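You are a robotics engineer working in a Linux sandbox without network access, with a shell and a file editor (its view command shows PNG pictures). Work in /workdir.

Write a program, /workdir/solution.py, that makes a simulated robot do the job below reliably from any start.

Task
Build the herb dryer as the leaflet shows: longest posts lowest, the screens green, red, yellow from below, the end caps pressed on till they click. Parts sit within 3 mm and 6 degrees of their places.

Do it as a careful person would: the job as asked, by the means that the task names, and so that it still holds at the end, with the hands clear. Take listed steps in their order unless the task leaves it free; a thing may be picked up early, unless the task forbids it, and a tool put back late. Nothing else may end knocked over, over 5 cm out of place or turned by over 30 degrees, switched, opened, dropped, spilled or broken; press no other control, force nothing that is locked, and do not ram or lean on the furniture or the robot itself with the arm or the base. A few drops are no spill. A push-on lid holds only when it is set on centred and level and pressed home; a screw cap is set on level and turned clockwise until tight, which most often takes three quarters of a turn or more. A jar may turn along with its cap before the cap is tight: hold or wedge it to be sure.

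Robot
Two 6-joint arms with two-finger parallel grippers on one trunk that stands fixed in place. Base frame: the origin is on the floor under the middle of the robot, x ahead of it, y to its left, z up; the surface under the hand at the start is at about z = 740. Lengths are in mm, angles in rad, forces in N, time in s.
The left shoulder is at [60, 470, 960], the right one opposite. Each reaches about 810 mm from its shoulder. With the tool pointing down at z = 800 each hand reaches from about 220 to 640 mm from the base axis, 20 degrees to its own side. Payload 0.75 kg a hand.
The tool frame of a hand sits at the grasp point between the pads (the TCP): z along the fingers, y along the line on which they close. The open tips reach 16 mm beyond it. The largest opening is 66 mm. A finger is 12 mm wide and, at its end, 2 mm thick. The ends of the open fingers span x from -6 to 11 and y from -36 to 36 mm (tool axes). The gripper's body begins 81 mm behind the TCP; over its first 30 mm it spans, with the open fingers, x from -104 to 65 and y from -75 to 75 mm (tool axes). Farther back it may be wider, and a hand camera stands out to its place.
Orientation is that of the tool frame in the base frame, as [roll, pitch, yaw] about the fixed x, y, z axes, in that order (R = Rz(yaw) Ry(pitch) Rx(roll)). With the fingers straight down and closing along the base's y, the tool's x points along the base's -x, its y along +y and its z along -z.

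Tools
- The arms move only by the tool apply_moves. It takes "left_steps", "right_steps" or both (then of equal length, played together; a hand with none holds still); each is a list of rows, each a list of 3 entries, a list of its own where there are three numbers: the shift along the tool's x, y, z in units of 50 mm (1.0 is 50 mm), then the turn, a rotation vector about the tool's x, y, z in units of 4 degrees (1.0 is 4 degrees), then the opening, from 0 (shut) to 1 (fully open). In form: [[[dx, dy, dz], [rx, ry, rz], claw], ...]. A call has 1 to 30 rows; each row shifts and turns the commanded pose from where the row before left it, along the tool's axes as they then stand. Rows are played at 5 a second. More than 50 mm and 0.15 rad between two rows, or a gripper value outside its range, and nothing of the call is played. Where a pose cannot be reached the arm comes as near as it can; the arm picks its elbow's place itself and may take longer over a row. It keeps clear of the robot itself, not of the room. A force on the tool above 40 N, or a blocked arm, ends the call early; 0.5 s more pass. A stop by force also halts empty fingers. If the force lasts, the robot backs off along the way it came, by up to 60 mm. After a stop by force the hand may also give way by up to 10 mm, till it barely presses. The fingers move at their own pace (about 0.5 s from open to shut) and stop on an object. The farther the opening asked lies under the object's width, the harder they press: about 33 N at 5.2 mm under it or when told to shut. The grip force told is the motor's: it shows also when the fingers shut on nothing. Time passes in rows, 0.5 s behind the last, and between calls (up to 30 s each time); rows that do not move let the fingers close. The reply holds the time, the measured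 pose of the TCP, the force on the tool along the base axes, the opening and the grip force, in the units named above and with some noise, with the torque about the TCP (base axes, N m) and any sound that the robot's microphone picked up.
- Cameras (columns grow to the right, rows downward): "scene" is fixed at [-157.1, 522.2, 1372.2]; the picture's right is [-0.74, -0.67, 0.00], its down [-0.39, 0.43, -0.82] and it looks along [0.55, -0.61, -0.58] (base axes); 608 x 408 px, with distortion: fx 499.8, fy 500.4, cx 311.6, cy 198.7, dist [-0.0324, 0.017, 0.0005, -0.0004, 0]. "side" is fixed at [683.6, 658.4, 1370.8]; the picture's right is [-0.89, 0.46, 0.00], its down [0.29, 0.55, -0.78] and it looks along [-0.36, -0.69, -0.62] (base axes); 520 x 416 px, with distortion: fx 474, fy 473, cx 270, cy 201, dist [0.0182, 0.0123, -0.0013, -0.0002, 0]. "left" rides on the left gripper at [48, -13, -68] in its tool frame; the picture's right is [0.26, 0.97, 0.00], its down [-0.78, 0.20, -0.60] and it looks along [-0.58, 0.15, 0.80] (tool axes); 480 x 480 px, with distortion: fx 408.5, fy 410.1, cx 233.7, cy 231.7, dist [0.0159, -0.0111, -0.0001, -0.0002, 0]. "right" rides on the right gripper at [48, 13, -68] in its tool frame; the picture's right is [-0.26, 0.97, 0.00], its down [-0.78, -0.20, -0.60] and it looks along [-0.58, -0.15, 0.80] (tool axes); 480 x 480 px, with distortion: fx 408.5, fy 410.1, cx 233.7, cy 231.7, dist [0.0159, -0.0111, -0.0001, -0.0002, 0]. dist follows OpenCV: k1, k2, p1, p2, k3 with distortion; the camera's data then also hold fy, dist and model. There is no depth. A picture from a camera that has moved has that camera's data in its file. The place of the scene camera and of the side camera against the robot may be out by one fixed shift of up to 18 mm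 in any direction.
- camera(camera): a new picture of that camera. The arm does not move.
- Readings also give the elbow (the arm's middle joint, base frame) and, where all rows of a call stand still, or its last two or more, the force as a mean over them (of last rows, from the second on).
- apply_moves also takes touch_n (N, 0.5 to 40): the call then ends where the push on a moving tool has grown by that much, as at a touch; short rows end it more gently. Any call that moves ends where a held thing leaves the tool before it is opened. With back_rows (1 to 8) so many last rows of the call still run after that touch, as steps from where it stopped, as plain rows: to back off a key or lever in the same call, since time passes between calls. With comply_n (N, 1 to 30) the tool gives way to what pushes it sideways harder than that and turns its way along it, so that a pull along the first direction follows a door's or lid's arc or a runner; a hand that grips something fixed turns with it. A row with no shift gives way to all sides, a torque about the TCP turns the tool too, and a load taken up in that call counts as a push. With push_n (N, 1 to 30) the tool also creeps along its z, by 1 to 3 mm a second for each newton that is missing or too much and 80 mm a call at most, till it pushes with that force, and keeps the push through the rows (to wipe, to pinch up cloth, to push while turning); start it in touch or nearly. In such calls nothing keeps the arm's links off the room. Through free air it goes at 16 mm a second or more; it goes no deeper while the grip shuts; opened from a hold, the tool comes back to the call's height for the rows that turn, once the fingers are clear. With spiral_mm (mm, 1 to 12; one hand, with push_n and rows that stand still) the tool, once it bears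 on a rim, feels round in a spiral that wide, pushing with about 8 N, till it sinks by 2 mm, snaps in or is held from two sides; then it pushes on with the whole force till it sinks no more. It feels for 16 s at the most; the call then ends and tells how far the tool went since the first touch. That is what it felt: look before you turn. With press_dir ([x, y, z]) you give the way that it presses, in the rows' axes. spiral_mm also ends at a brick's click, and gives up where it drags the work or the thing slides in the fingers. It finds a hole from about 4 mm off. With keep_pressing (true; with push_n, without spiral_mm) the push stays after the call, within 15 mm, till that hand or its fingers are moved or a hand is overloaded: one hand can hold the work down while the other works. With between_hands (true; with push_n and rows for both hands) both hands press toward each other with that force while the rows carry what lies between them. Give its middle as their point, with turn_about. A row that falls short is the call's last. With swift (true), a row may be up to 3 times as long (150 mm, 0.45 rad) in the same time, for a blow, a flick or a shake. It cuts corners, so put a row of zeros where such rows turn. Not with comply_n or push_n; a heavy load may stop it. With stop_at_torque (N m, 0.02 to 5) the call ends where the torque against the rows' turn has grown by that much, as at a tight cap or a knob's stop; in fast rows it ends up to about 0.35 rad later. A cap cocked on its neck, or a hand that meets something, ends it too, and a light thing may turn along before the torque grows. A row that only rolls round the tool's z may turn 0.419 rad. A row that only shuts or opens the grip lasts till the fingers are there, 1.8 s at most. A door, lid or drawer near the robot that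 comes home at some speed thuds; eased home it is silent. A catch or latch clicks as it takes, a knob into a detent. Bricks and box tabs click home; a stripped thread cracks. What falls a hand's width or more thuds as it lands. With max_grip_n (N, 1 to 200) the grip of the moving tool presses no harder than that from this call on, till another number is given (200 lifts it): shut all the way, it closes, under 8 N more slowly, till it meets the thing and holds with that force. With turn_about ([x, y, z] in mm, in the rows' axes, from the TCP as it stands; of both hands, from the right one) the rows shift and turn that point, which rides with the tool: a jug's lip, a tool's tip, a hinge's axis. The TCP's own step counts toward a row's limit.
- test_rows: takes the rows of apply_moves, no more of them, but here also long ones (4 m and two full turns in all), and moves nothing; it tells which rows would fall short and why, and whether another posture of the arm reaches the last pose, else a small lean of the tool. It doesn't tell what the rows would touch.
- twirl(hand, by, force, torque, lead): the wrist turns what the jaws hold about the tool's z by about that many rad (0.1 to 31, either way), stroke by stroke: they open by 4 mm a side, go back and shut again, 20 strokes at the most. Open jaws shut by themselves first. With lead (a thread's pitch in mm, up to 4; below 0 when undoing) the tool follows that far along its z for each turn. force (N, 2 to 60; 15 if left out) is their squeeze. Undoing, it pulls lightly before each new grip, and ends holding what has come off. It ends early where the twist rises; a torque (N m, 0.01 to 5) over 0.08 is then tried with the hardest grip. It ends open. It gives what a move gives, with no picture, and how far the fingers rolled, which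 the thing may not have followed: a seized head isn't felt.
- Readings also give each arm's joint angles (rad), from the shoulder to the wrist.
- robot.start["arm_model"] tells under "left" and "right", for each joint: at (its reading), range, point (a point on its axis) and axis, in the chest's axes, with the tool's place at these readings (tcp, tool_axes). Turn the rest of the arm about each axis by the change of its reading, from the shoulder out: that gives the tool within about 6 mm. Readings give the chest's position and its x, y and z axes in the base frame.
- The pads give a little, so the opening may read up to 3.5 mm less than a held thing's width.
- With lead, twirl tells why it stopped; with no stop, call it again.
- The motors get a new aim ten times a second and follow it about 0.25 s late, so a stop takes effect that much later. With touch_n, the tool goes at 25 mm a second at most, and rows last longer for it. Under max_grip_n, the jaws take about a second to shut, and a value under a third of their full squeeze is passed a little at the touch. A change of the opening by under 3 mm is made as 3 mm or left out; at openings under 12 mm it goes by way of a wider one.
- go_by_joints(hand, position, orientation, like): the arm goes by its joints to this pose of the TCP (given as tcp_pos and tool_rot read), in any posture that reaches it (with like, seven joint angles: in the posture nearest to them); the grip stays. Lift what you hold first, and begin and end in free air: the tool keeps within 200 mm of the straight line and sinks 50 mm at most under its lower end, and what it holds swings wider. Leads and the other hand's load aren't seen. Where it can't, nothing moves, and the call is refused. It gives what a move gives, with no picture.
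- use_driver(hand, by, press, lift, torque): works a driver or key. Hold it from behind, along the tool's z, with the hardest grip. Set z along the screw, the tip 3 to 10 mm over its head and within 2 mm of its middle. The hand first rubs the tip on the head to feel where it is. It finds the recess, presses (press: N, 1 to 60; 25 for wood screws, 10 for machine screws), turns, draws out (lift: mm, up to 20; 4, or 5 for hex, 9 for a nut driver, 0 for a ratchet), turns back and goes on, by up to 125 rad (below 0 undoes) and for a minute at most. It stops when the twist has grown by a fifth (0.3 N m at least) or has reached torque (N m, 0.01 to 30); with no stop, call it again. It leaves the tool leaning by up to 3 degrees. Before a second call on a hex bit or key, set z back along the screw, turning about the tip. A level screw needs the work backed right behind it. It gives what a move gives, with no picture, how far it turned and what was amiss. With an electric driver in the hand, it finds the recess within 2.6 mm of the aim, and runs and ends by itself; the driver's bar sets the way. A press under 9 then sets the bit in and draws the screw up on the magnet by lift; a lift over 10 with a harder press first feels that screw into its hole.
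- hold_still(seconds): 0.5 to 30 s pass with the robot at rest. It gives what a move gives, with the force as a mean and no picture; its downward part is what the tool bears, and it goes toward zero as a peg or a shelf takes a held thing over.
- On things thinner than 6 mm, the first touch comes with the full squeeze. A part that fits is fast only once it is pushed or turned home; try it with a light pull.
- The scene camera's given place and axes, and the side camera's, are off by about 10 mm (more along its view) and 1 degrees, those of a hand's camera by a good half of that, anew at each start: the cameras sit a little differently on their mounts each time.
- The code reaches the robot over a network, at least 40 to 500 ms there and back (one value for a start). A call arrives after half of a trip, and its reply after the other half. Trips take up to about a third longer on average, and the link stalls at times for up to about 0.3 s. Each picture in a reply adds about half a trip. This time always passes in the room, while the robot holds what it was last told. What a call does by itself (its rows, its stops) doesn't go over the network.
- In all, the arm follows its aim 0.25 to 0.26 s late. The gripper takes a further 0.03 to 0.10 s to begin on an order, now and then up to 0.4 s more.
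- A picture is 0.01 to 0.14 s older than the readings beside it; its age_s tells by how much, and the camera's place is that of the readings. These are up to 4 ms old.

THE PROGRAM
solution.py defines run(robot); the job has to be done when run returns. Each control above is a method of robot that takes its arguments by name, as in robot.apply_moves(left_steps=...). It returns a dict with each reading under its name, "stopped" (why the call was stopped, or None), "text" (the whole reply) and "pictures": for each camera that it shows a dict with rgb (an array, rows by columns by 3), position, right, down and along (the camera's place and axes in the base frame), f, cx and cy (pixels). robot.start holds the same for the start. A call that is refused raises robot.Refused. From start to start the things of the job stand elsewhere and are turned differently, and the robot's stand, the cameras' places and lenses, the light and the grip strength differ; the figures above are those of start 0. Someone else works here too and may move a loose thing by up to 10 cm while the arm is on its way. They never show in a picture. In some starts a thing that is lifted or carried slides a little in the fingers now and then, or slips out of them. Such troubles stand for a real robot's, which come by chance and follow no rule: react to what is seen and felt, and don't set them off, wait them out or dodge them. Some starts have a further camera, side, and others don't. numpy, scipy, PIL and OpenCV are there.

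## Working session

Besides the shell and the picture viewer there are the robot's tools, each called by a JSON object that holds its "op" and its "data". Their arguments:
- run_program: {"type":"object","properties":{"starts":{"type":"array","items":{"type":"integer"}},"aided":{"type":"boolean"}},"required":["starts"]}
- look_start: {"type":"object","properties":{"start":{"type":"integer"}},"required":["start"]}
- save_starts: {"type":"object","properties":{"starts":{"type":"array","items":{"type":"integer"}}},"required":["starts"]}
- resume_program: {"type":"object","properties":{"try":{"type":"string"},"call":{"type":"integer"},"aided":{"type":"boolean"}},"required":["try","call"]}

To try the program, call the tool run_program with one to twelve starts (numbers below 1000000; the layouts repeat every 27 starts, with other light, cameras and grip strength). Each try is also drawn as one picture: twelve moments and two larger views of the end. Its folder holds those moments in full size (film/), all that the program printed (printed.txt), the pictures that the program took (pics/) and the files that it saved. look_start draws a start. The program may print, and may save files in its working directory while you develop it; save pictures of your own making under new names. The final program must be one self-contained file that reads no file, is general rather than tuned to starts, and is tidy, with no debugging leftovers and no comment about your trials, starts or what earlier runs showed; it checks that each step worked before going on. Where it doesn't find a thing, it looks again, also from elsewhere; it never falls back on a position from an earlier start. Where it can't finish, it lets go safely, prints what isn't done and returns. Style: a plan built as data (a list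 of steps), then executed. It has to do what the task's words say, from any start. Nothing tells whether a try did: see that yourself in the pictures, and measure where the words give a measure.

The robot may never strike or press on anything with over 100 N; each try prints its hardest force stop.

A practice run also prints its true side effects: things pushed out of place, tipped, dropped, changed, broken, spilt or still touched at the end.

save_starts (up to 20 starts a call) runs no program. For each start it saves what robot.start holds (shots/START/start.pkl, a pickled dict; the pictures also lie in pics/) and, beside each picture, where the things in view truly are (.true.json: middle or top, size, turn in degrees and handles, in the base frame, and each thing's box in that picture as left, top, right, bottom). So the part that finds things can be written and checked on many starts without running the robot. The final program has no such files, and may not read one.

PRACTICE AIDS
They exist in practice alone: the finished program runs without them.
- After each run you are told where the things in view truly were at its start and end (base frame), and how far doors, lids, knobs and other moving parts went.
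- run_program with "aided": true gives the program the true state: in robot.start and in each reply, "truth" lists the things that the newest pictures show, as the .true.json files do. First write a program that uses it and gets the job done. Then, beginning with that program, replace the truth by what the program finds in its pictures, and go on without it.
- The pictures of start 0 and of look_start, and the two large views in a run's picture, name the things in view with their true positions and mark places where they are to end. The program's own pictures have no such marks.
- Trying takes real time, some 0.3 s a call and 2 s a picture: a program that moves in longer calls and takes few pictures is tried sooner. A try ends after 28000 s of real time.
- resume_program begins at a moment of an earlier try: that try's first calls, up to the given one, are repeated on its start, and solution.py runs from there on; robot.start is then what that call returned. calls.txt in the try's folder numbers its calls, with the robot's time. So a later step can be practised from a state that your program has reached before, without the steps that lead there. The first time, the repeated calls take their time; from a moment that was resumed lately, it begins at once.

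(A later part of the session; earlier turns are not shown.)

```bash
cd /workdir && ls && wc -l mod/*.py
```

```text
G.pkl
ba.py
ba2.py
ba3.py
brief.sh
build.sh
cache
cal.pkl
cal.py
cl.py
clutter.npy
edit.py
exp
fing.py
fit1.py
fit2.py
fr1.py
fr2.py
geo.py
geo2.py
inh.py
jl.py
lay.py
lib.py
mock.py
mod
mont.py
old_mod_ctx2
old_mod_ctx3
old_mod_ctx4
old_mod_ctx5
p1.pkl
p2.pkl
pics
plot.py
replay.py
runs
see.py
shots
solution.py
src
start0
sv.py
t1.py
t10.py
t11.py
t12.py
t13.py
t14.py
t15.py
t16.py
t17.py
t2.py
t20.py
t21.py
t22.py
t23.py
t24.py
t25.py
t3.py
t30.py
t31.py
t32.py
t33.py
t34.py
t35.py
t36.py
t37.py
t38.py
t39.py
t4.py
t40.py
t5.py
t6.py
t7.py
t8.py
t9.py
tcache.py
tcal.py
tcal2.py
tdet.py
tdiag.py
tfeat.py
tplan.py
tseat.py
up.py
v
   139 mod/a_geom.py
   112 mod/a_shapes.py
   192 mod/b_kit.py
   190 mod/c_arm.py
   170 mod/d_vision.py
   149 mod/d_xcalib.py
    84 mod/e_plan.py
   310 mod/f_site.py
   298 mod/g_hand.py
   144 mod/h_choose.py
   275 mod/i_job.py
     8 mod/z_main.py
  2071 total
```

```bash
cd /workdir && cat mod/b_kit.py mod/h_choose.py
```

```text
# ---------------------------------------------------------------- the kit and the gripper

TABLE, MAT, SLATS, PLATE_TOP = 740.0, 752.0, 760.0, 772.0
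CORNERS = np.array([[46.0, 70, 0], [46, -70, 0], [-46, 70, 0], [-46, -70, 0]])
POST_RADIUS, PIN_RADIUS, HOLE_RADIUS, CHAMFER, STUD_HEIGHT = 10.0, 4.0, 4.5, 1.5, 10.5
BEVEL = 0.4     # edges are eased, so they show this far inside
HOVER = 5.0     # a press begins this far over the cap

Grasps = namedtuple("Grasps", "pose width opening cost threading")     # threading: the further cost of setting it on a pin


def balls(xs, ys, zs, radius):
    return np.array(list(product(xs, ys, zs, [radius])), float)


def gripper_balls(hand):
    """Balls (x, y, z, radius) that cover the shut gripper, and the way each moves as it opens."""
    finger = [balls([-1, 4, 9], [0, 2], [16], 0)]
    for z in (12, 7, 1, -6, -14, -23, -33, -44, -56, -68):
        back = min(16 - z, 66)
        radius = 1 + 0.14 * back
        low, high = -1 - 0.44 * back + radius, 9 + 0.31 * back - radius
        finger.append(balls(np.linspace(low, high, 4), [0.08 * back + radius], [z], radius))
    finger = np.vstack(finger)
    body = np.vstack([balls([-7, 9], np.linspace(-64, 64, 9), [-85], 14),
                      balls([52], [-14 * SIDE[hand]], [-80, -98], 16),
                      balls([30], [-7 * SIDE[hand]], [-98], 16),
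                      balls([-96, -76, -56], [-12, 12], [-108, -124], 17),
                      balls([0], [0], [-130, -160, -200], 43)])
    opens = np.repeat([0.5, -0.5, 0], [len(finger), len(finger), len(body)])
    return np.vstack([finger, finger * [1, -1, 1, 1], body]), opens


def pinch(point, along, tilt, flip, depth):
    """Tool pose that grips `point`, leaning by `tilt` toward `along`, the tips `depth` past it."""
    z = np.sin(tilt) * np.asarray(along, float) - np.cos(tilt) * UP
    y = flip * np.cross(UP, along)
    R = np.stack([np.cross(y, z), y, z], -1)
    return frame(R, point - R @ [3.5, 0, 16 - depth])


def grasp_table(rows):
    return Grasps(*(np.array(column) for column in zip(*rows)))


class Turned:
    """A part that is round about its z axis: a post or a cap. The origin is under its foot."""
    round = True

    def __init__(self, name, colour, profile, seat, pin, squeeze):
        self.name, self.colour, self.seat, self.pin, self.squeeze = name, np.array(colour), seat, pin, squeeze
        self.profile, self.count, self.anchor = np.array(profile, float), 4, seat / 2 * UP
        self.radius, self.height = self.profile.max(0)
        self.core = np.outer(np.linspace(5, seat - 5, 4), UP)
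        self.solids = [cylinder(min(r, next_r), z, next_z)
                       for (r, z), (next_r, next_z) in zip(profile, profile[1:]) if next_z > z]
        heights = np.linspace(self.radius - 2, seat - self.radius + 2, 4)
        ring = np.linspace(0, 2 * np.pi, 8, endpoint=False)
        self.balls = np.vstack([balls([0], [0], heights, self.radius - 2)]
                               + [balls([self.radius * np.cos(a)], [self.radius * np.sin(a)], [0, seat], 0)
                                  for a in ring])
        if self.height > seat + 1:
            self.balls = np.vstack([self.balls, balls([0], [0], np.linspace(seat, self.height - 4, 4), 4)])

    def outline(self, eye):
        whole = turned_outline(self.profile, eye, np.clip(distance(eye) / 90, 1, 2.5))
        return chosen(whole, ~hidden(eye, whole.points, self.solids))

    def rests(self, fallen):
        """The turns in which it may rest, and the height of its anchor in each."""
        if not fallen:
            return [(np.eye(3), self.seat / 2)]
        lying = [(turn(2, yaw) @ turn(1, np.pi / 2), self.radius) for yaw in np.radians(np.arange(0, 360, 12))]
        return lying + [(turn(0, np.pi), self.seat / 2)] * (self is CAP)

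    def grasps(self, lying=False):
        """Ways to hold it, up to a turn about its axis. It threads best when held high and steeply, the camera behind."""
        body, rows = 2 * self.radius, []
        places = [(9, body, 0, 0), (11.5, body, 0.4, 0)]
        if self is not CAP:
            makeshifts = [(6, body), (15, body)] if lying else [(self.height - 9, 2 * PIN_RADIUS)]
            places = [(self.seat - 11, body, 0, 0), (self.seat - 6, body, 0.5, 0)] + [(*at, 1, np.inf) for at in makeshifts]
        depths = [(6, 0), (3.5, 1.5), (1.5, 4)] if lying else [(10, 0), (6, 0.6), (3.5, 2.5)]
        tilts = np.radians(np.r_[30:111:10, 115:146:5] if lying else np.r_[10:51:10, 55:71:5])
        for (z, width, a, threading), (depth, b), (gap, c), tilt, flip in product(places, depths, [(9, 0), (5.5, 0.6)], tilts, (1, -1)):
            threading += 5 * max(tilt - 0.5, 0) + 0.5 * (flip < 0) if tilt < 1.3 else np.inf
            rows.append((pinch(z * UP, (1, 0, 0), tilt, flip, depth), width, width + 2 * gap, a + b + c, threading))
        return grasp_table(rows)

    def presses(self):
        """Poses in which the lower corner of the shut fingertips stands just over the middle of its top."""
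        over = (self.height + HOVER) * UP
        return grasp_table([(pinch(over + 6 * np.array([np.cos(tilt), 0, np.sin(tilt)]), (1, 0, 0), tilt, 1, 0), 0, 0, 5 * tilt, 0)
                            for tilt in np.radians(np.arange(6, 61, 6))])


class Frame:
    """A screen or the cover. The origin is under its middle, its long sides run along y."""
    round, squeeze = False, 200
    half = np.array([57.0, 81.0])

    def __init__(self, name, colour, seat, pin, handle=False):
        self.name, self.colour, self.seat, self.pin, self.handle = name, np.array(colour), seat, pin, handle
        self.count, self.anchor = 1, np.array([51, 0, seat])
        self.height, self.core = seat + 18 * handle, np.array([(51, 0, seat), (-51, 0, seat), (0, 75, seat), (0, -75, seat)])
        (a, b), signs = self.half, (1, -1)
        self.solids = ([box((s * a, -b, 0), (s * (a - 12), b, seat)) for s in signs]
                       + [box((-a, s * b, 0), (a, s * (b - 12), seat)) for s in signs]
                       + [box((s * a, t * b, 0), (s * (a - 22), t * (b - 22), seat)) for s in signs for t in signs]
                       + [box((-a, -b, 0), (a, b, 1.5))])
        top = seat - BEVEL / 2
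        lines = block_edges(a, b, BEVEL / 2, top) + [arc(HOLE_RADIUS, top, ring_angles(HOLE_RADIUS, 2), c) for c in CORNERS]
        for s, t in product(signs, signs):
            rim = np.array([(a - 12, 8 * handle), (a - 12, b - 22), (a - 22, b - 22), (a - 22, b - 12), (0, b - 12)])
            rim = np.c_[rim * [s, t], np.full(5, top)]
            lines += [edge(p, q, 3) for p, q in zip(rim, rim[1:])]
        if handle:
            self.solids += [box((-a, -8, 0), (a, 8, seat)), box((-22, -6, seat), (22, 6, self.height))]
            lines += block_edges(22, 6, seat, self.height)
        self.lines = joined(lines)
        r = min(seat / 2, 6)
        self.balls = np.vstack([balls(np.linspace(r - a, a - r, 8), np.linspace(r - b, b - r, 11), [r], r),
                                balls([-a, a], [-b, b], [0, seat], 0)])

    def outline(self, eye):
        return chosen(self.lines, ~hidden(eye, self.lines.points, self.solids))

    def rests(self, fallen):
        """The turns in which it may rest, and the height of its anchor in each."""
        return [(turn(2, yaw), self.seat + (SLATS - MAT) * (not fallen)) for yaw in np.radians(np.arange(-90, 90, 5))]

    def grasps(self, lying=False):
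        """Ways to hold it: a screen by a wall, the cover by its handle."""
        x, y = np.eye(3)[:2]
        if self.handle:
            places = [((0, 0, self.seat + 10), x, 12, 0), ((0, 0, self.seat + 10), y, 44, 2)]
        else:
            places = [(s * 51 * x + t * y + 11 * UP, y, 12, abs(t) / 12) for s in (1, -1) for t in range(-30, 31, 10)]
            places += [(s * 75 * y + t * x + 11 * UP, x, 12, 1 + abs(t) / 10) for s in (1, -1) for t in (-10, 0, 10)]
        rows = []
        for (point, along, width, cost), tilt, flip in product(places, np.radians(np.arange(-65, 66, 5)), (1, -1)):
            T = pinch(np.array(point, float), along, tilt, flip, 8)
            tips = apply(T, [[-1, 0, 16], [9, 0, 16]])[:, 2].min()
            rows.append((shifted(T, (point[2] - 6.5 - tips) * UP), width, width + 18, cost, 0))
        return grasp_table(rows)


class Plate:
    """The base plate with its studs. The origin is in the middle of its top."""
    name, height = "base plate", 0
    half = np.array([64.8, 89.6])
    stud = np.array([(0, 0), (3.8, 0), (3.8, STUD_HEIGHT - CHAMFER), (3.8 - CHAMFER, STUD_HEIGHT), (0, STUD_HEIGHT)])
    solids = [box((*-half, MAT - PLATE_TOP), (*half, -BEVEL))] + [cylinder(3.8, 0, STUD_HEIGHT - CHAMFER, c) for c in CORNERS]
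    lines = joined(block_edges(*half, MAT - PLATE_TOP + BEVEL, -BEVEL))

    def outline(self, eye):
        whole = joined([self.lines] + [carried(frame(p=c), turned_outline(self.stud, eye - c, 1.2)) for c in CORNERS])
        return chosen(whole, ~hidden(eye, whole.points, self.solids))


class Mat:
    """The work mat. The origin is in the middle of its top."""
    name, height = "mat", 0
    half = np.array([170.0, 400])
    solids = [box((*-half, TABLE - MAT), (*half, 0))]

    def outline(self, eye):
        return joined(rectangle(*self.half, 0, 8))


def post(name, colour, body, length):
    profile = [(0, BEVEL), (POST_RADIUS, BEVEL), (POST_RADIUS, body - BEVEL), (PIN_RADIUS, body - BEVEL),
               (PIN_RADIUS, length - CHAMFER), (PIN_RADIUS - CHAMFER, length), (0, length)]
    return Turned(name, colour, profile, seat=body, pin=STUD_HEIGHT, squeeze=14)


# Colours are red, green and blue as multiples of the plate's grey. The next part rests at the height
# `seat`; `pin` is how far a part slides down over the pins that it is set on.
PLATE, MAT_SLAB = Plate(), Mat()
LONG = post("long post", (1.02, 0.64, 0.39), 56, 84)
MEDIUM = post("medium post", (1.6, 1.28, 0.91), 42, 70)
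SHORT = post("short post", (0.53, 0.41, 0.35), 28, 65)
CAP = Turned("end cap", (0.55, 0.92, 1.42), [(0, BEVEL), (10.45, BEVEL), (10.45, 13.4), (8.1, 19), (0, 19)],
             seat=19, pin=10, squeeze=200)
GREEN = Frame("green screen", (0.8, 1.5, 0.92), seat=18, pin=28)
RED = Frame("red screen", (1.75, 0.53, 0.67), seat=18, pin=28)
YELLOW = Frame("yellow screen", (2.35, 1.9, 0.52), seat=18, pin=37)
COVER = Frame("muslin cover", (2.3, 2.25, 2.15), seat=9, pin=19, handle=True)
POSTS = (LONG, MEDIUM, SHORT)
KINDS = (GREEN, RED, YELLOW, COVER, *POSTS, CAP)


# ---------------------------------------------------------------- choosing hand, part and grasp

Move = namedtuple("Move", "cost hand part grasp pick place pose")
Reach = namedtuple("Reach", "cost q")
AWKWARD, RELAY_COST = 14.0, 25.0


def cheapest(moves):
    return min(moves, key=lambda move: move.cost, default=Move(np.inf, *[None] * 6))


def shortlist(options, count):
    """For each hand that has any, its best grasps with their costs."""
    lists = []
    for hand, grasps, reach in options:
        best = np.argsort(reach.cost + grasps.cost)[:min(count, np.isfinite(reach.cost).sum())]
        lists += [(hand, chosen(grasps, best), chosen(reach, best))] if len(best) else []
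    return lists


class Chooser:
    """Weighs the ways to bring a part somewhere; with `whim` above zero it also takes less obvious ones.
    `goals` holds for each kind the places on the dryer that are still empty, in their order."""

    def __init__(self, hands, site, goals, rng, whim):
        self.hands, self.site, self.goals, self.rng, self.whim = hands, site, goals, rng, whim

    def reach(self, hand, part, pose, grasps, solids=None):
        solids = (solids or self.site.solids(part)) + moved_solids(pose, part.kind.solids)
        return Reach(*stations(hand, part.kind, pose, grasps, solids))

    def picks(self, part, solids=None):
        """For each hand, what its grasps of the part cost where the part is now."""
        grasps = part.kind.grasps(lies(part.kind, part.pose))
        return [(hand, grasps, self.reach(hand, part, part.pose, grasps, solids)) for hand in self.hands]

    def threading(self, kind, goal, lying):
        """For each hand, what it costs to set a part on the goal in each grasp."""
        grasps, options = kind.grasps(lying), []
        usable, solids = np.isfinite(grasps.threading), self.site.solids() + moved_solids(goal, kind.solids)
        for hand in self.hands:
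            cost, q = grasps.threading.astype(float), np.zeros((len(usable), 6))
            more, q[usable] = stations(hand, kind, goal, chosen(grasps, usable), solids, kind.pin + 22)
            cost[usable] += more
            options.append((hand, grasps, Reach(cost, q)))
        return options

    def move(self, hand, part, grasps, picks, places, pose):
        cost = picks.cost + places.cost + grasps.cost + 0.3 * distance(picks.q, places.q) + self.whim * self.rng.random(len(picks.q))
        best = cost.argmin()
        return Move(cost[best], hand, part, chosen(grasps, best), picks.q[best], places.q[best], pose)

    def later_solids(self, part):
        """What will stand round a part when its turn has come."""
        plate, earlier = self.site.dryer[0].pose, list(self.goals)[:list(self.goals).index(part.kind)]
        tower = box((*-Frame.half, -1), (*Frame.half, self.goals[part.kind][0][2, 3] - PLATE_TOP))
        return self.site.solids(part, *(other for other in self.site.loose if other.kind in earlier)) + moved_solids(plate, [tower])

    def next_move(self, kind):
        """The move toward the first goal that leaves the best parts for the other goals, or one that prepares for it."""
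        parts = [part for part in self.site.loose if part.kind is kind]
        if not parts:
            raise Trouble("no %s is to be seen" % kind.name)
        parts = list(filter(self.site.is_on_dryer, parts)) or parts
        picks, moves = [self.picks(part) for part in parts], []
        for goal in self.goals[kind][:len(parts)]:
            places = {lying: self.threading(kind, goal, lying) for lying in {lies(kind, part.pose) for part in parts}}
            moves.append([cheapest(self.move(hand, part, grasps, pick, place, goal) for (hand, grasps, pick), (_, _, place)
                                   in zip(options, places[lies(kind, part.pose)])) for part, options in zip(parts, picks)])
        costs = np.minimum([[move.cost for move in row] for row in moves], RELAY_COST)
        costs[0] = 1.1 * costs[0] + [100 * (not within_reach(options)) for options in picks]
        best = linear_sum_assignment(costs)[1][0]
        move = moves[0][best]
        if not within_reach(picks[best]):
            move = self.make_way(parts[best])
        elif move.cost > AWKWARD:
            move = cheapest([move._replace(cost=move.cost + 4), self.relay(parts[best])])
        if np.isinf(move.cost):
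            raise Trouble("no hand can bring the %s to its place" % kind.name)
        return move

    def relay(self, part, away_from=None):
        """The move that sets a part down where it can be gripped anew and taken to its goal, at the cost of both."""
        kind, goal, later = part.kind, self.goals[part.kind][0], self.later_solids(part)
        count = 12 if kind.round else 1000
        firsts = shortlist(self.picks(part), count)
        seconds = {lying: shortlist(self.threading(kind, goal, lying), count) for lying in {False, kind.round}}
        away_from, best = away_from or part, cheapest([])
        for tight, pose in self.site.free_poses(part)[:400]:
            if distance(pose[:3, 3], away_from.pose[:3, 3]) < (40 if away_from is part else 130):
                continue
            first = cheapest(self.move(hand, part, grasps, pick, self.reach(hand, part, pose, grasps), pose)
                             for hand, grasps, pick in firsts)
            if tight + first.cost + 6 < best.cost:
                second = cheapest(self.move(hand, part, grasps, self.reach(hand, part, pose, grasps, later), place, goal)
                                  for hand, grasps, place in seconds[lies(kind, pose)])
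                total = tight + first.cost + min(second.cost, RELAY_COST + 10 * lies(kind, pose))
                best = cheapest([best, first._replace(cost=total)])
        LOG_('relay', best.cost)
        return best

    def make_way(self, part):
        """The move that takes away a neighbour which keeps the hands from a part."""
        others = sorted((other for other in self.site.loose if other is not part), key=lambda other: distance(other.middle, part.middle))
        for group in [[other] for other in others[:4]] + [others[:2], others[:3]]:
            if within_reach(self.picks(part, self.site.solids(part, *group))):
                move = self.relay(group[0], part)
                if np.isfinite(move.cost):
                    return move
        return cheapest([])

    def fetch(self):
        """The move that brings in a part to which the growing dryer would bar the way, if there is one."""
        for part in self.site.loose:
            if part.kind.round and not within_reach(self.picks(part, self.later_solids(part))):
                move = self.relay(part)
                if np.isfinite(move.cost):
                    return move
        return None

    def put_down(self, hand):
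        """The move that sets the held part down again."""
        part, grasps = hand.part, grasp_table([hand.grasp._replace(pose=inv(hand.held))])
        move = cheapest(self.move(hand, part, grasps, Reach(tight + 3 * lies(part.kind, pose), hand.q[None]),
                                  Reach(*stations(hand, part.kind, pose, grasps, self.site.solids())), pose)
                        for tight, pose in self.site.free_poses(part)[:400])
        if np.isinf(move.cost):
            raise Trouble("there is no room for the %s" % part.kind.name)
        return move

    def press(self, cap):
        """The hand and the posture that press a cap best."""
        grasps = CAP.presses()
        options = [(hand, self.reach(hand, cap, cap.pose, grasps)) for hand in self.hands]
        move = cheapest(self.move(hand, cap, grasps, reach, reach, cap.pose) for hand, reach in options)
        if np.isinf(move.cost):
            raise Trouble("no hand reaches the top of an end cap")
        return move


def within_reach(options):
    return any(np.isfinite(reach.cost).any() for _, _, reach in options)
```

```bash
cd /workdir && cat mod/g_hand.py
```

```text
# ---------------------------------------------------------------- one hand at work

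ROUND_WEIGHTS = np.array([25, 25, 4, 1, 1, 0.5])       # how much an error of turn and of place counts
FRAME_WEIGHTS = np.array([50, 50, 80, 1, 1, 0.5])
PROBES = np.array([(0, 0, 0)] * 3 + [(1.2 * np.cos(a), 1.2 * np.sin(a), 0) for a in 2.5 * np.arange(7)])
WIDE = 22.0     # the gap that an arm keeps while it swings


class Hand(Arm):
    """An arm with its camera and the part that it holds."""

    def __init__(self, robot, hand, site):
        super().__init__(robot, hand)
        self.eye = Eye(self)
        self.site, self.part, self.held, self.grasp, self.pinched = site, None, None, None, None

    def body(self, margin=0):
        """The arm as solids; the gripper's come last."""
        elbow, wrist, _ = links(self.hand, self.q)
        limbs = [box(p - 42, p + 42) for p in np.linspace(elbow, wrist, 5) + self.base]
        gap = self.width / 2
        gripper = [box((-110, -75, -200), (65, 75, -70)), box((-32, -gap - 24, -70), (30, gap + 24, -18)),
                   box((-16, -gap - 13, -18), (19, gap + 13, 16))]
        return [solid._replace(half=solid.half + margin) for solid in limbs + moved_solids(self.pose(), gripper)]

    def gaps(self, path, solids):
        """For each posture, how near the arm and its load come to the solids."""
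        spheres = opened(self.hand, self.opening)
        if self.part:
            spheres = np.vstack([spheres, np.c_[apply(self.held, self.part.kind.balls[:, :3]), self.part.kind.balls[:, 3]]])
        return np.minimum(least_gaps(self.pose(path), spheres, solids).min(1), forearm_gaps(self, path, solids))

    def exits(self, q, solids):
        """Joint paths from posture q into free air: straight up, and then with the arm drawn in."""
        rising, found = [q], []
        while len(rising) < 9:
            higher = self.solve_near(shifted(self.pose(rising[-1]), 25 * UP), rising[-1])
            if joint_margin(higher) < 0.01 or np.abs(higher - rising[-1]).max() > 0.3:
                break
            rising.append(higher)
        for count in range(1, len(rising) + 1):
            drawn_in = rising[count - 1] + np.arange(1, 13)[:, None] * [0, -0.08, 0.04, 0, 0, 0]
            path = np.vstack([rising[:count], drawn_in[joint_margin(drawn_in) > 0.01]])
            gaps = self.gaps(path, solids)
            fine = np.minimum.accumulate(gaps) > min(gaps[0], 8) - 1
            found += [path[:end] for end in range(count, len(path) + 1, 3) if fine[end - 1] and gaps[end - 1] > WIDE]
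        return sorted(found, key=len)[:12] + found[-3:]

    def route(self, start, goal, solids):
        """The shortest way out, across and in that keeps well clear of the solids, or None."""
        for out, back in sorted(product(self.exits(start, solids), self.exits(goal, solids)), key=lambda pair: sum(map(len, pair))):
            count = int(np.abs(back[-1] - out[-1]).max() / 0.04) + 2
            if self.gaps(np.linspace(out[-1], back[-1], count), solids).min() > WIDE:
                return out, back[::-1]
        return None

    def travel(self, *goals):
        """Goes to the first of these postures to which there is a free way."""
        solids = self.site.solids() + self.other.body()
        way = next(filter(None, (self.route(self.q, goal, solids) for goal in goals)), None)
        if not way:
            raise NoWay("the %s arm has no free way" % self.hand)
        up, down = way
        if len(up) > 1:
            self.follow(up[1:])
        self.swing(down[0])
        if len(down) > 1:
            self.follow(down[1:])

    def travel_over(self, q, heights, way=UP):
        """Goes to the first of these heights over a posture that can be reached."""
        goals = [self.solve_near(shifted(self.pose(q), height * way), q) for height in heights]
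        self.travel(*(goal for goal in goals if joint_margin(goal) > 0.01 and np.abs(goal - q).max() < 1))

    def park(self):
        q = inverse(self.hand, frame(turn(2, -0.3 * SIDE[self.hand]) @ turn(1, np.pi), [330, 420 * SIDE[self.hand], 1070]))
        if distance(self.q, q) > 0.2:
            self.travel(q)

    def vantages(self, target, ranges, keep_out=()):
        """Postures in free air from which the camera looks at the target."""
        heading = np.arctan2(*(target - SHOULDER[self.hand])[1::-1])
        away, tilt, yaw, roll = np.array(list(product(ranges, np.arange(-0.2, 1, 0.22), (-0.9, -0.45, 0, 0.45, 0.9),
                                                      (-1.2, -0.6, 0, 0.6, 1.2)))).T
        R = turn(2, heading + yaw) @ turn(1, np.pi - tilt) @ turn(2, roll)
        sight = apply(self.eye.mount, away[:, None] * unit([0, -0.12, 1]))
        q = self.solve(frame(R, target - (R @ sight[..., None])[..., 0]), 1)
        q = q[(joint_margin(q) > 0.1) & (np.abs(q[:, 3]) < 1.5) & (q[:, 4] > 0.2)]
        return q[self.gaps(q, self.site.solids() + self.other.body() + list(keep_out)) >= FAR]

    def watch(self, goal):
        """Goes to where the camera has the best view of the other hand's load and of what it is set on."""
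        keep_out = [box(goal[:3, 3] - [95, 120, 60], goal[:3, 3] + [95, 120, 70])] + self.other.body(25)
        options = self.vantages(goal[:3, 3] + 15 * UP, (210, 260, 320), keep_out)
        points = np.vstack([apply(goal, CORNERS + z * UP) for z in (-20, 5, 25, 60)])
        costs = []
        for q in options:
            camera = self.pose(q) @ self.eye.mount
            away = camera[:3, 3] - goal[:3, 3]
            costs.append(distance(away) / 80 + 8 * abs(unit(away)[2] - 0.62) + 0.3 * posture_cost(q)
                         - 0.4 * self.eye.would_show(camera, points, self.other.body()[-2:]).sum())
        self.grip(FULL_OPENING)
        self.travel(*options[np.argsort(costs)[:4]])

    def settle(self, held, goal, weights, within):
        """Trims the arm's place until the pose that rides on the tool is near enough to its goal."""
        for _ in range(3):
            if distance(weights * motion(self.pose() @ held, goal)) < within:
                return
            self.trim(held, goal, weights)

    def find_part(self, part, spread):
        """Fits a part that should lie under the fingers."""
        fit = part.find(locate, self.eye.look(), spread, self.site.blockers(part))
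        LOG_('pick', fit.share, fit.seen, fit.pose[:3, 3] - part.pose[:3, 3])
        if fit.share < 0.55 and fit.seen > 15:
            raise Trouble("the %s is not where it was seen" % part.kind.name)
        return fit

    def pick(self, part, grasp, q):
        """Looks closely at a part, grips it and lifts it."""
        T, spread = self.pose(q), [0.012, 0.012, 0.04, 3, 3, 0.7]
        self.travel_over(q, (45, 35), way_in(T))
        self.grip(grasp.opening + 10)
        fit = self.find_part(part, spread)
        self.opening = grasp.opening
        if fit.seen < 30:
            self.go(shifted(T, 18 * way_in(T)), 12)
            fit = self.find_part(part, spread)
        if fit.share >= 0.55:
            part.pose, T = fit.pose, fit.pose @ inv(part.pose) @ T
        self.go(shifted(T, 14 * way_in(T)), 12)
        self.go(shifted(T, 2 * way_in(T)), 6)
        self.settle(np.eye(4), T, np.array([20, 20, 20, 1, 1, 0.7]), 1.5)
        LOG_('at', between(T, self.pose())[3:])
        self.grip(0, max_grip_n=part.kind.squeeze)
        self.order("hold_still", seconds=0.5)
        if not -4.5 < self.width - grasp.width < 2:
            self.let_go(grasp.opening)
            raise Trouble("the fingers missed the %s" % part.kind.name)
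        self.part, self.held, self.grasp = part, inv(self.pose()) @ part.pose, grasp
        self.site.loose.remove(part)
        self.pinched = (inv(self.pose()) @ T)[:3, 3] + [3.5, 0, 8]
        self.held[1, 3] -= self.pinched[1]
        self.pinched[1] = 0
        self.go(shifted(self.pose(), 35 * UP), 10)
        LOG_('width', self.width)
        if part.kind.round:
            self.held = inv(self.pose()) @ self.find_load(self.eye.look(), 1)

    def load(self):
        return self.pose() @ self.held

    def find_load(self, view, slack, blockers=()):
        """The pose of the held part in a picture; it may have slid in the fingers."""
        pivot = frame(p=self.pinched)
        model = about(inv(self.held) @ pivot, self.part.kind.outline)
        spread = np.array([0.03, 0.08, 0.03, 2.5, 0.7, 2.5] if self.part.kind.round else [0.05, 0.08, 0.03, 3, 3, 3])
        fits = []
        for wider in (slack, 1.5, 3):
            fits.append(locate(view, model, self.pose() @ pivot, spread * wider, blockers, (6, 4, 4, 2.5, 2.5, 1.5, 1.5)))
            if fits[-1].share > 0.75:
                break
        fit = max(fits, key=lambda fit: fit.share)
        change = between(self.pose() @ pivot, fit.pose)
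        LOG_('load', len(fits), fit.share, fit.seen, np.degrees(change[:3]), change[3:])
        if fit.share < 0.5:
            raise Trouble("the %s does not show in the hand" % self.part.kind.name)
        return fit.pose @ inv(pivot) @ self.held

    def find_goal(self, view, goal, blockers):
        """Where a goal on the dryer lies in a picture."""
        bearing = self.site.bearing()
        fit = locate(view, assembly(bearing, goal), goal, [0.005, 0.005, 0.01, 2, 2, 1.5],
                     blockers + self.site.blockers(*bearing))
        LOG_('goal', fit.share, fit.seen, fit.pose[:3, 3] - goal[:3, 3], np.degrees(between(goal, fit.pose)[:3]))
        if fit.share < 0.3 and fit.seen > 60:
            raise Trouble("the dryer is not where it was seen")
        return fit.pose if fit.share > 0.5 else goal

    def sight(self, goal, slack=0.6):
        """Measures the load and its goal, a round part by this hand's camera and a frame by the other's."""
        kind = self.part.kind
        view, gripper = (self.eye.look(), []) if kind.round else (self.other.eye.look(), self.body()[-3:])
        seen = self.find_load(view, slack, gripper)
        there = self.find_goal(view, goal, gripper + moved_solids(seen, kind.solids))
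        if kind.round:
            self.held = inv(self.pose()) @ seen
            return self.facing(frame(goal[:3, :3], there[:3, 3]))
        self.held = inv(self.pose()) @ goal @ inv(there) @ seen
        return goal

    def facing(self, goal):
        """The goal, turned about its axis as the held part is if that part is round."""
        if not self.part.kind.round:
            return goal
        R = goal[:3, :3].T @ self.load()[:3, :3]
        return goal @ frame(turn(2, np.arctan2(R[1, 0] - R[0, 1], R[0, 0] + R[1, 1])))

    def carry(self, pose, step=20.0, free=True):
        self.go(pose @ inv(self.held), step, free)

    def sunk(self, goal):
        """How far the held part is down over its pins."""
        return goal[2, 3] + self.part.kind.pin - self.load()[2, 3]

    def seat(self, place, q):
        """Threads the held part onto its pins, trying round the aim until it goes down."""
        kind, pin = self.part.kind, self.part.kind.pin
        weights = ROUND_WEIGHTS if kind.round else FRAME_WEIGHTS
        self.travel_over(q, pin + np.array([35, 25, 17]))
        if not kind.round:
            self.other.watch(place)
            self.sight(place, 1)
        for attempt, aside in enumerate(PROBES):
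            if distance(between(self.facing(place) @ inv(self.held), self.pose(q))[:3]) > 0.35:
                raise Trouble("the %s has turned in the fingers" % kind.name)
            self.carry(shifted(self.facing(place), (pin + 10) * UP), 8)
            goal = shifted(self.sight(place), aside)
            off = lambda: motion(goal, self.load()) * [57, 57, 57, 1, 1, 1]
            self.carry(shifted(goal, (pin + 5) * UP))
            self.settle(self.held, shifted(goal, (pin + 3.5) * UP), weights, 1.3)
            LOG_('hover', attempt, off())
            if self.sunk(goal) < -9:
                raise Trouble("something is in the way of the %s" % kind.name)
            for depth, promising in ((3, -9), (7, 1.5), (8, 2.5), (9, 4)):
                self.trim(self.held, shifted(goal, (pin - depth) * UP), weights, free=False)
                LOG_('  down', off(), self.force)
                if not promising < self.sunk(goal) < 4:
                    break
            if self.sunk(goal) >= 4:
                self.carry(shifted(goal, -UP), 6, free=False)
                for _ in range(2):
                    if self.sunk(goal) < pin - 2:
                        self.trim(self.held, shifted(goal, -UP), weights, free=False)
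                LOG_('  seat', off(), self.force)
                goal = self.sight(place)
                LOG_('  seen', off())
                if self.sunk(goal) > min(5, pin - 6):
                    return
        raise Trouble("the %s does not go onto its pins" % kind.name)

    def set_down(self, pose, q):
        """Lowers the held part to a free spot and lets go of it."""
        self.travel_over(q, (40, 30))
        if self.part.kind.round:
            self.held = inv(self.pose()) @ self.find_load(self.eye.look(), 0.6)
        pose = self.facing(pose)
        self.carry(shifted(pose, 12 * UP), 10)
        self.carry(shifted(pose, 2 * UP), 4, free=False)
        for _ in range(2):
            self.trim(self.held, shifted(pose, -0.5 * UP), np.array([30, 30, 30, 0.4, 0.4, 1]), free=False)
            LOG_('  set', motion(pose, self.load()) * [57, 57, 57, 1, 1, 1], self.force)
        self.leave(self.site.loose, shifted(pose, motion(pose, self.load())[3:] * [1, 1, 0]))

    def abandon(self):
        """Lowers the held part till it meets something, and lets go of it there."""
        for _ in range(20):
            gap = self.gaps(self.q[None], self.site.solids())[0]
            if gap < 2:
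                break
            self.go(shifted(self.pose(), -gap * UP), 10, free=False)
        self.leave(self.site.loose, self.load())

    def leave(self, parts, pose):
        """Lets go of the held part, which now belongs to `parts` and stands at this pose."""
        self.part.pose = pose
        parts.append(self.part)
        self.part = None
        self.let_go(self.grasp.opening)

    def let_go(self, opening):
        self.grip(opening)
        self.rise()

    def rise(self):
        T = self.pose()
        self.go(shifted(T, 45 * way_in(T)), 10)

    def press(self, cap, q):
        """Presses a cap home with the shut fingertips, aiming anew until it clicks."""
        self.travel_over(q, (25, 15))
        for _ in range(3):
            self.grip(40)
            fit = self.find_part(cap, [0.01, 0.01, 0.01, 2, 2, 1.5])
            T = shifted(self.pose(q), (fit.pose - cap.pose)[:3, 3] * (fit.share >= 0.55))
            self.grip(0)
            self.go(shifted(T, 7 * UP), 10)
            self.settle(np.eye(4), shifted(T, 2 * UP), np.array([10, 10, 4, 1, 1, 0.5]), 1.2)
            self.go(shifted(T, -HOVER * UP), 3, free=False)
            LOG_('touch', motion(T, self.pose())[3:], self.force)
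            self.bear_down(lambda: cap.clicked)
            self.go(shifted(self.pose(), 30 * UP), 10)
            if cap.clicked:
                return
        raise Trouble("an end cap did not click")
```

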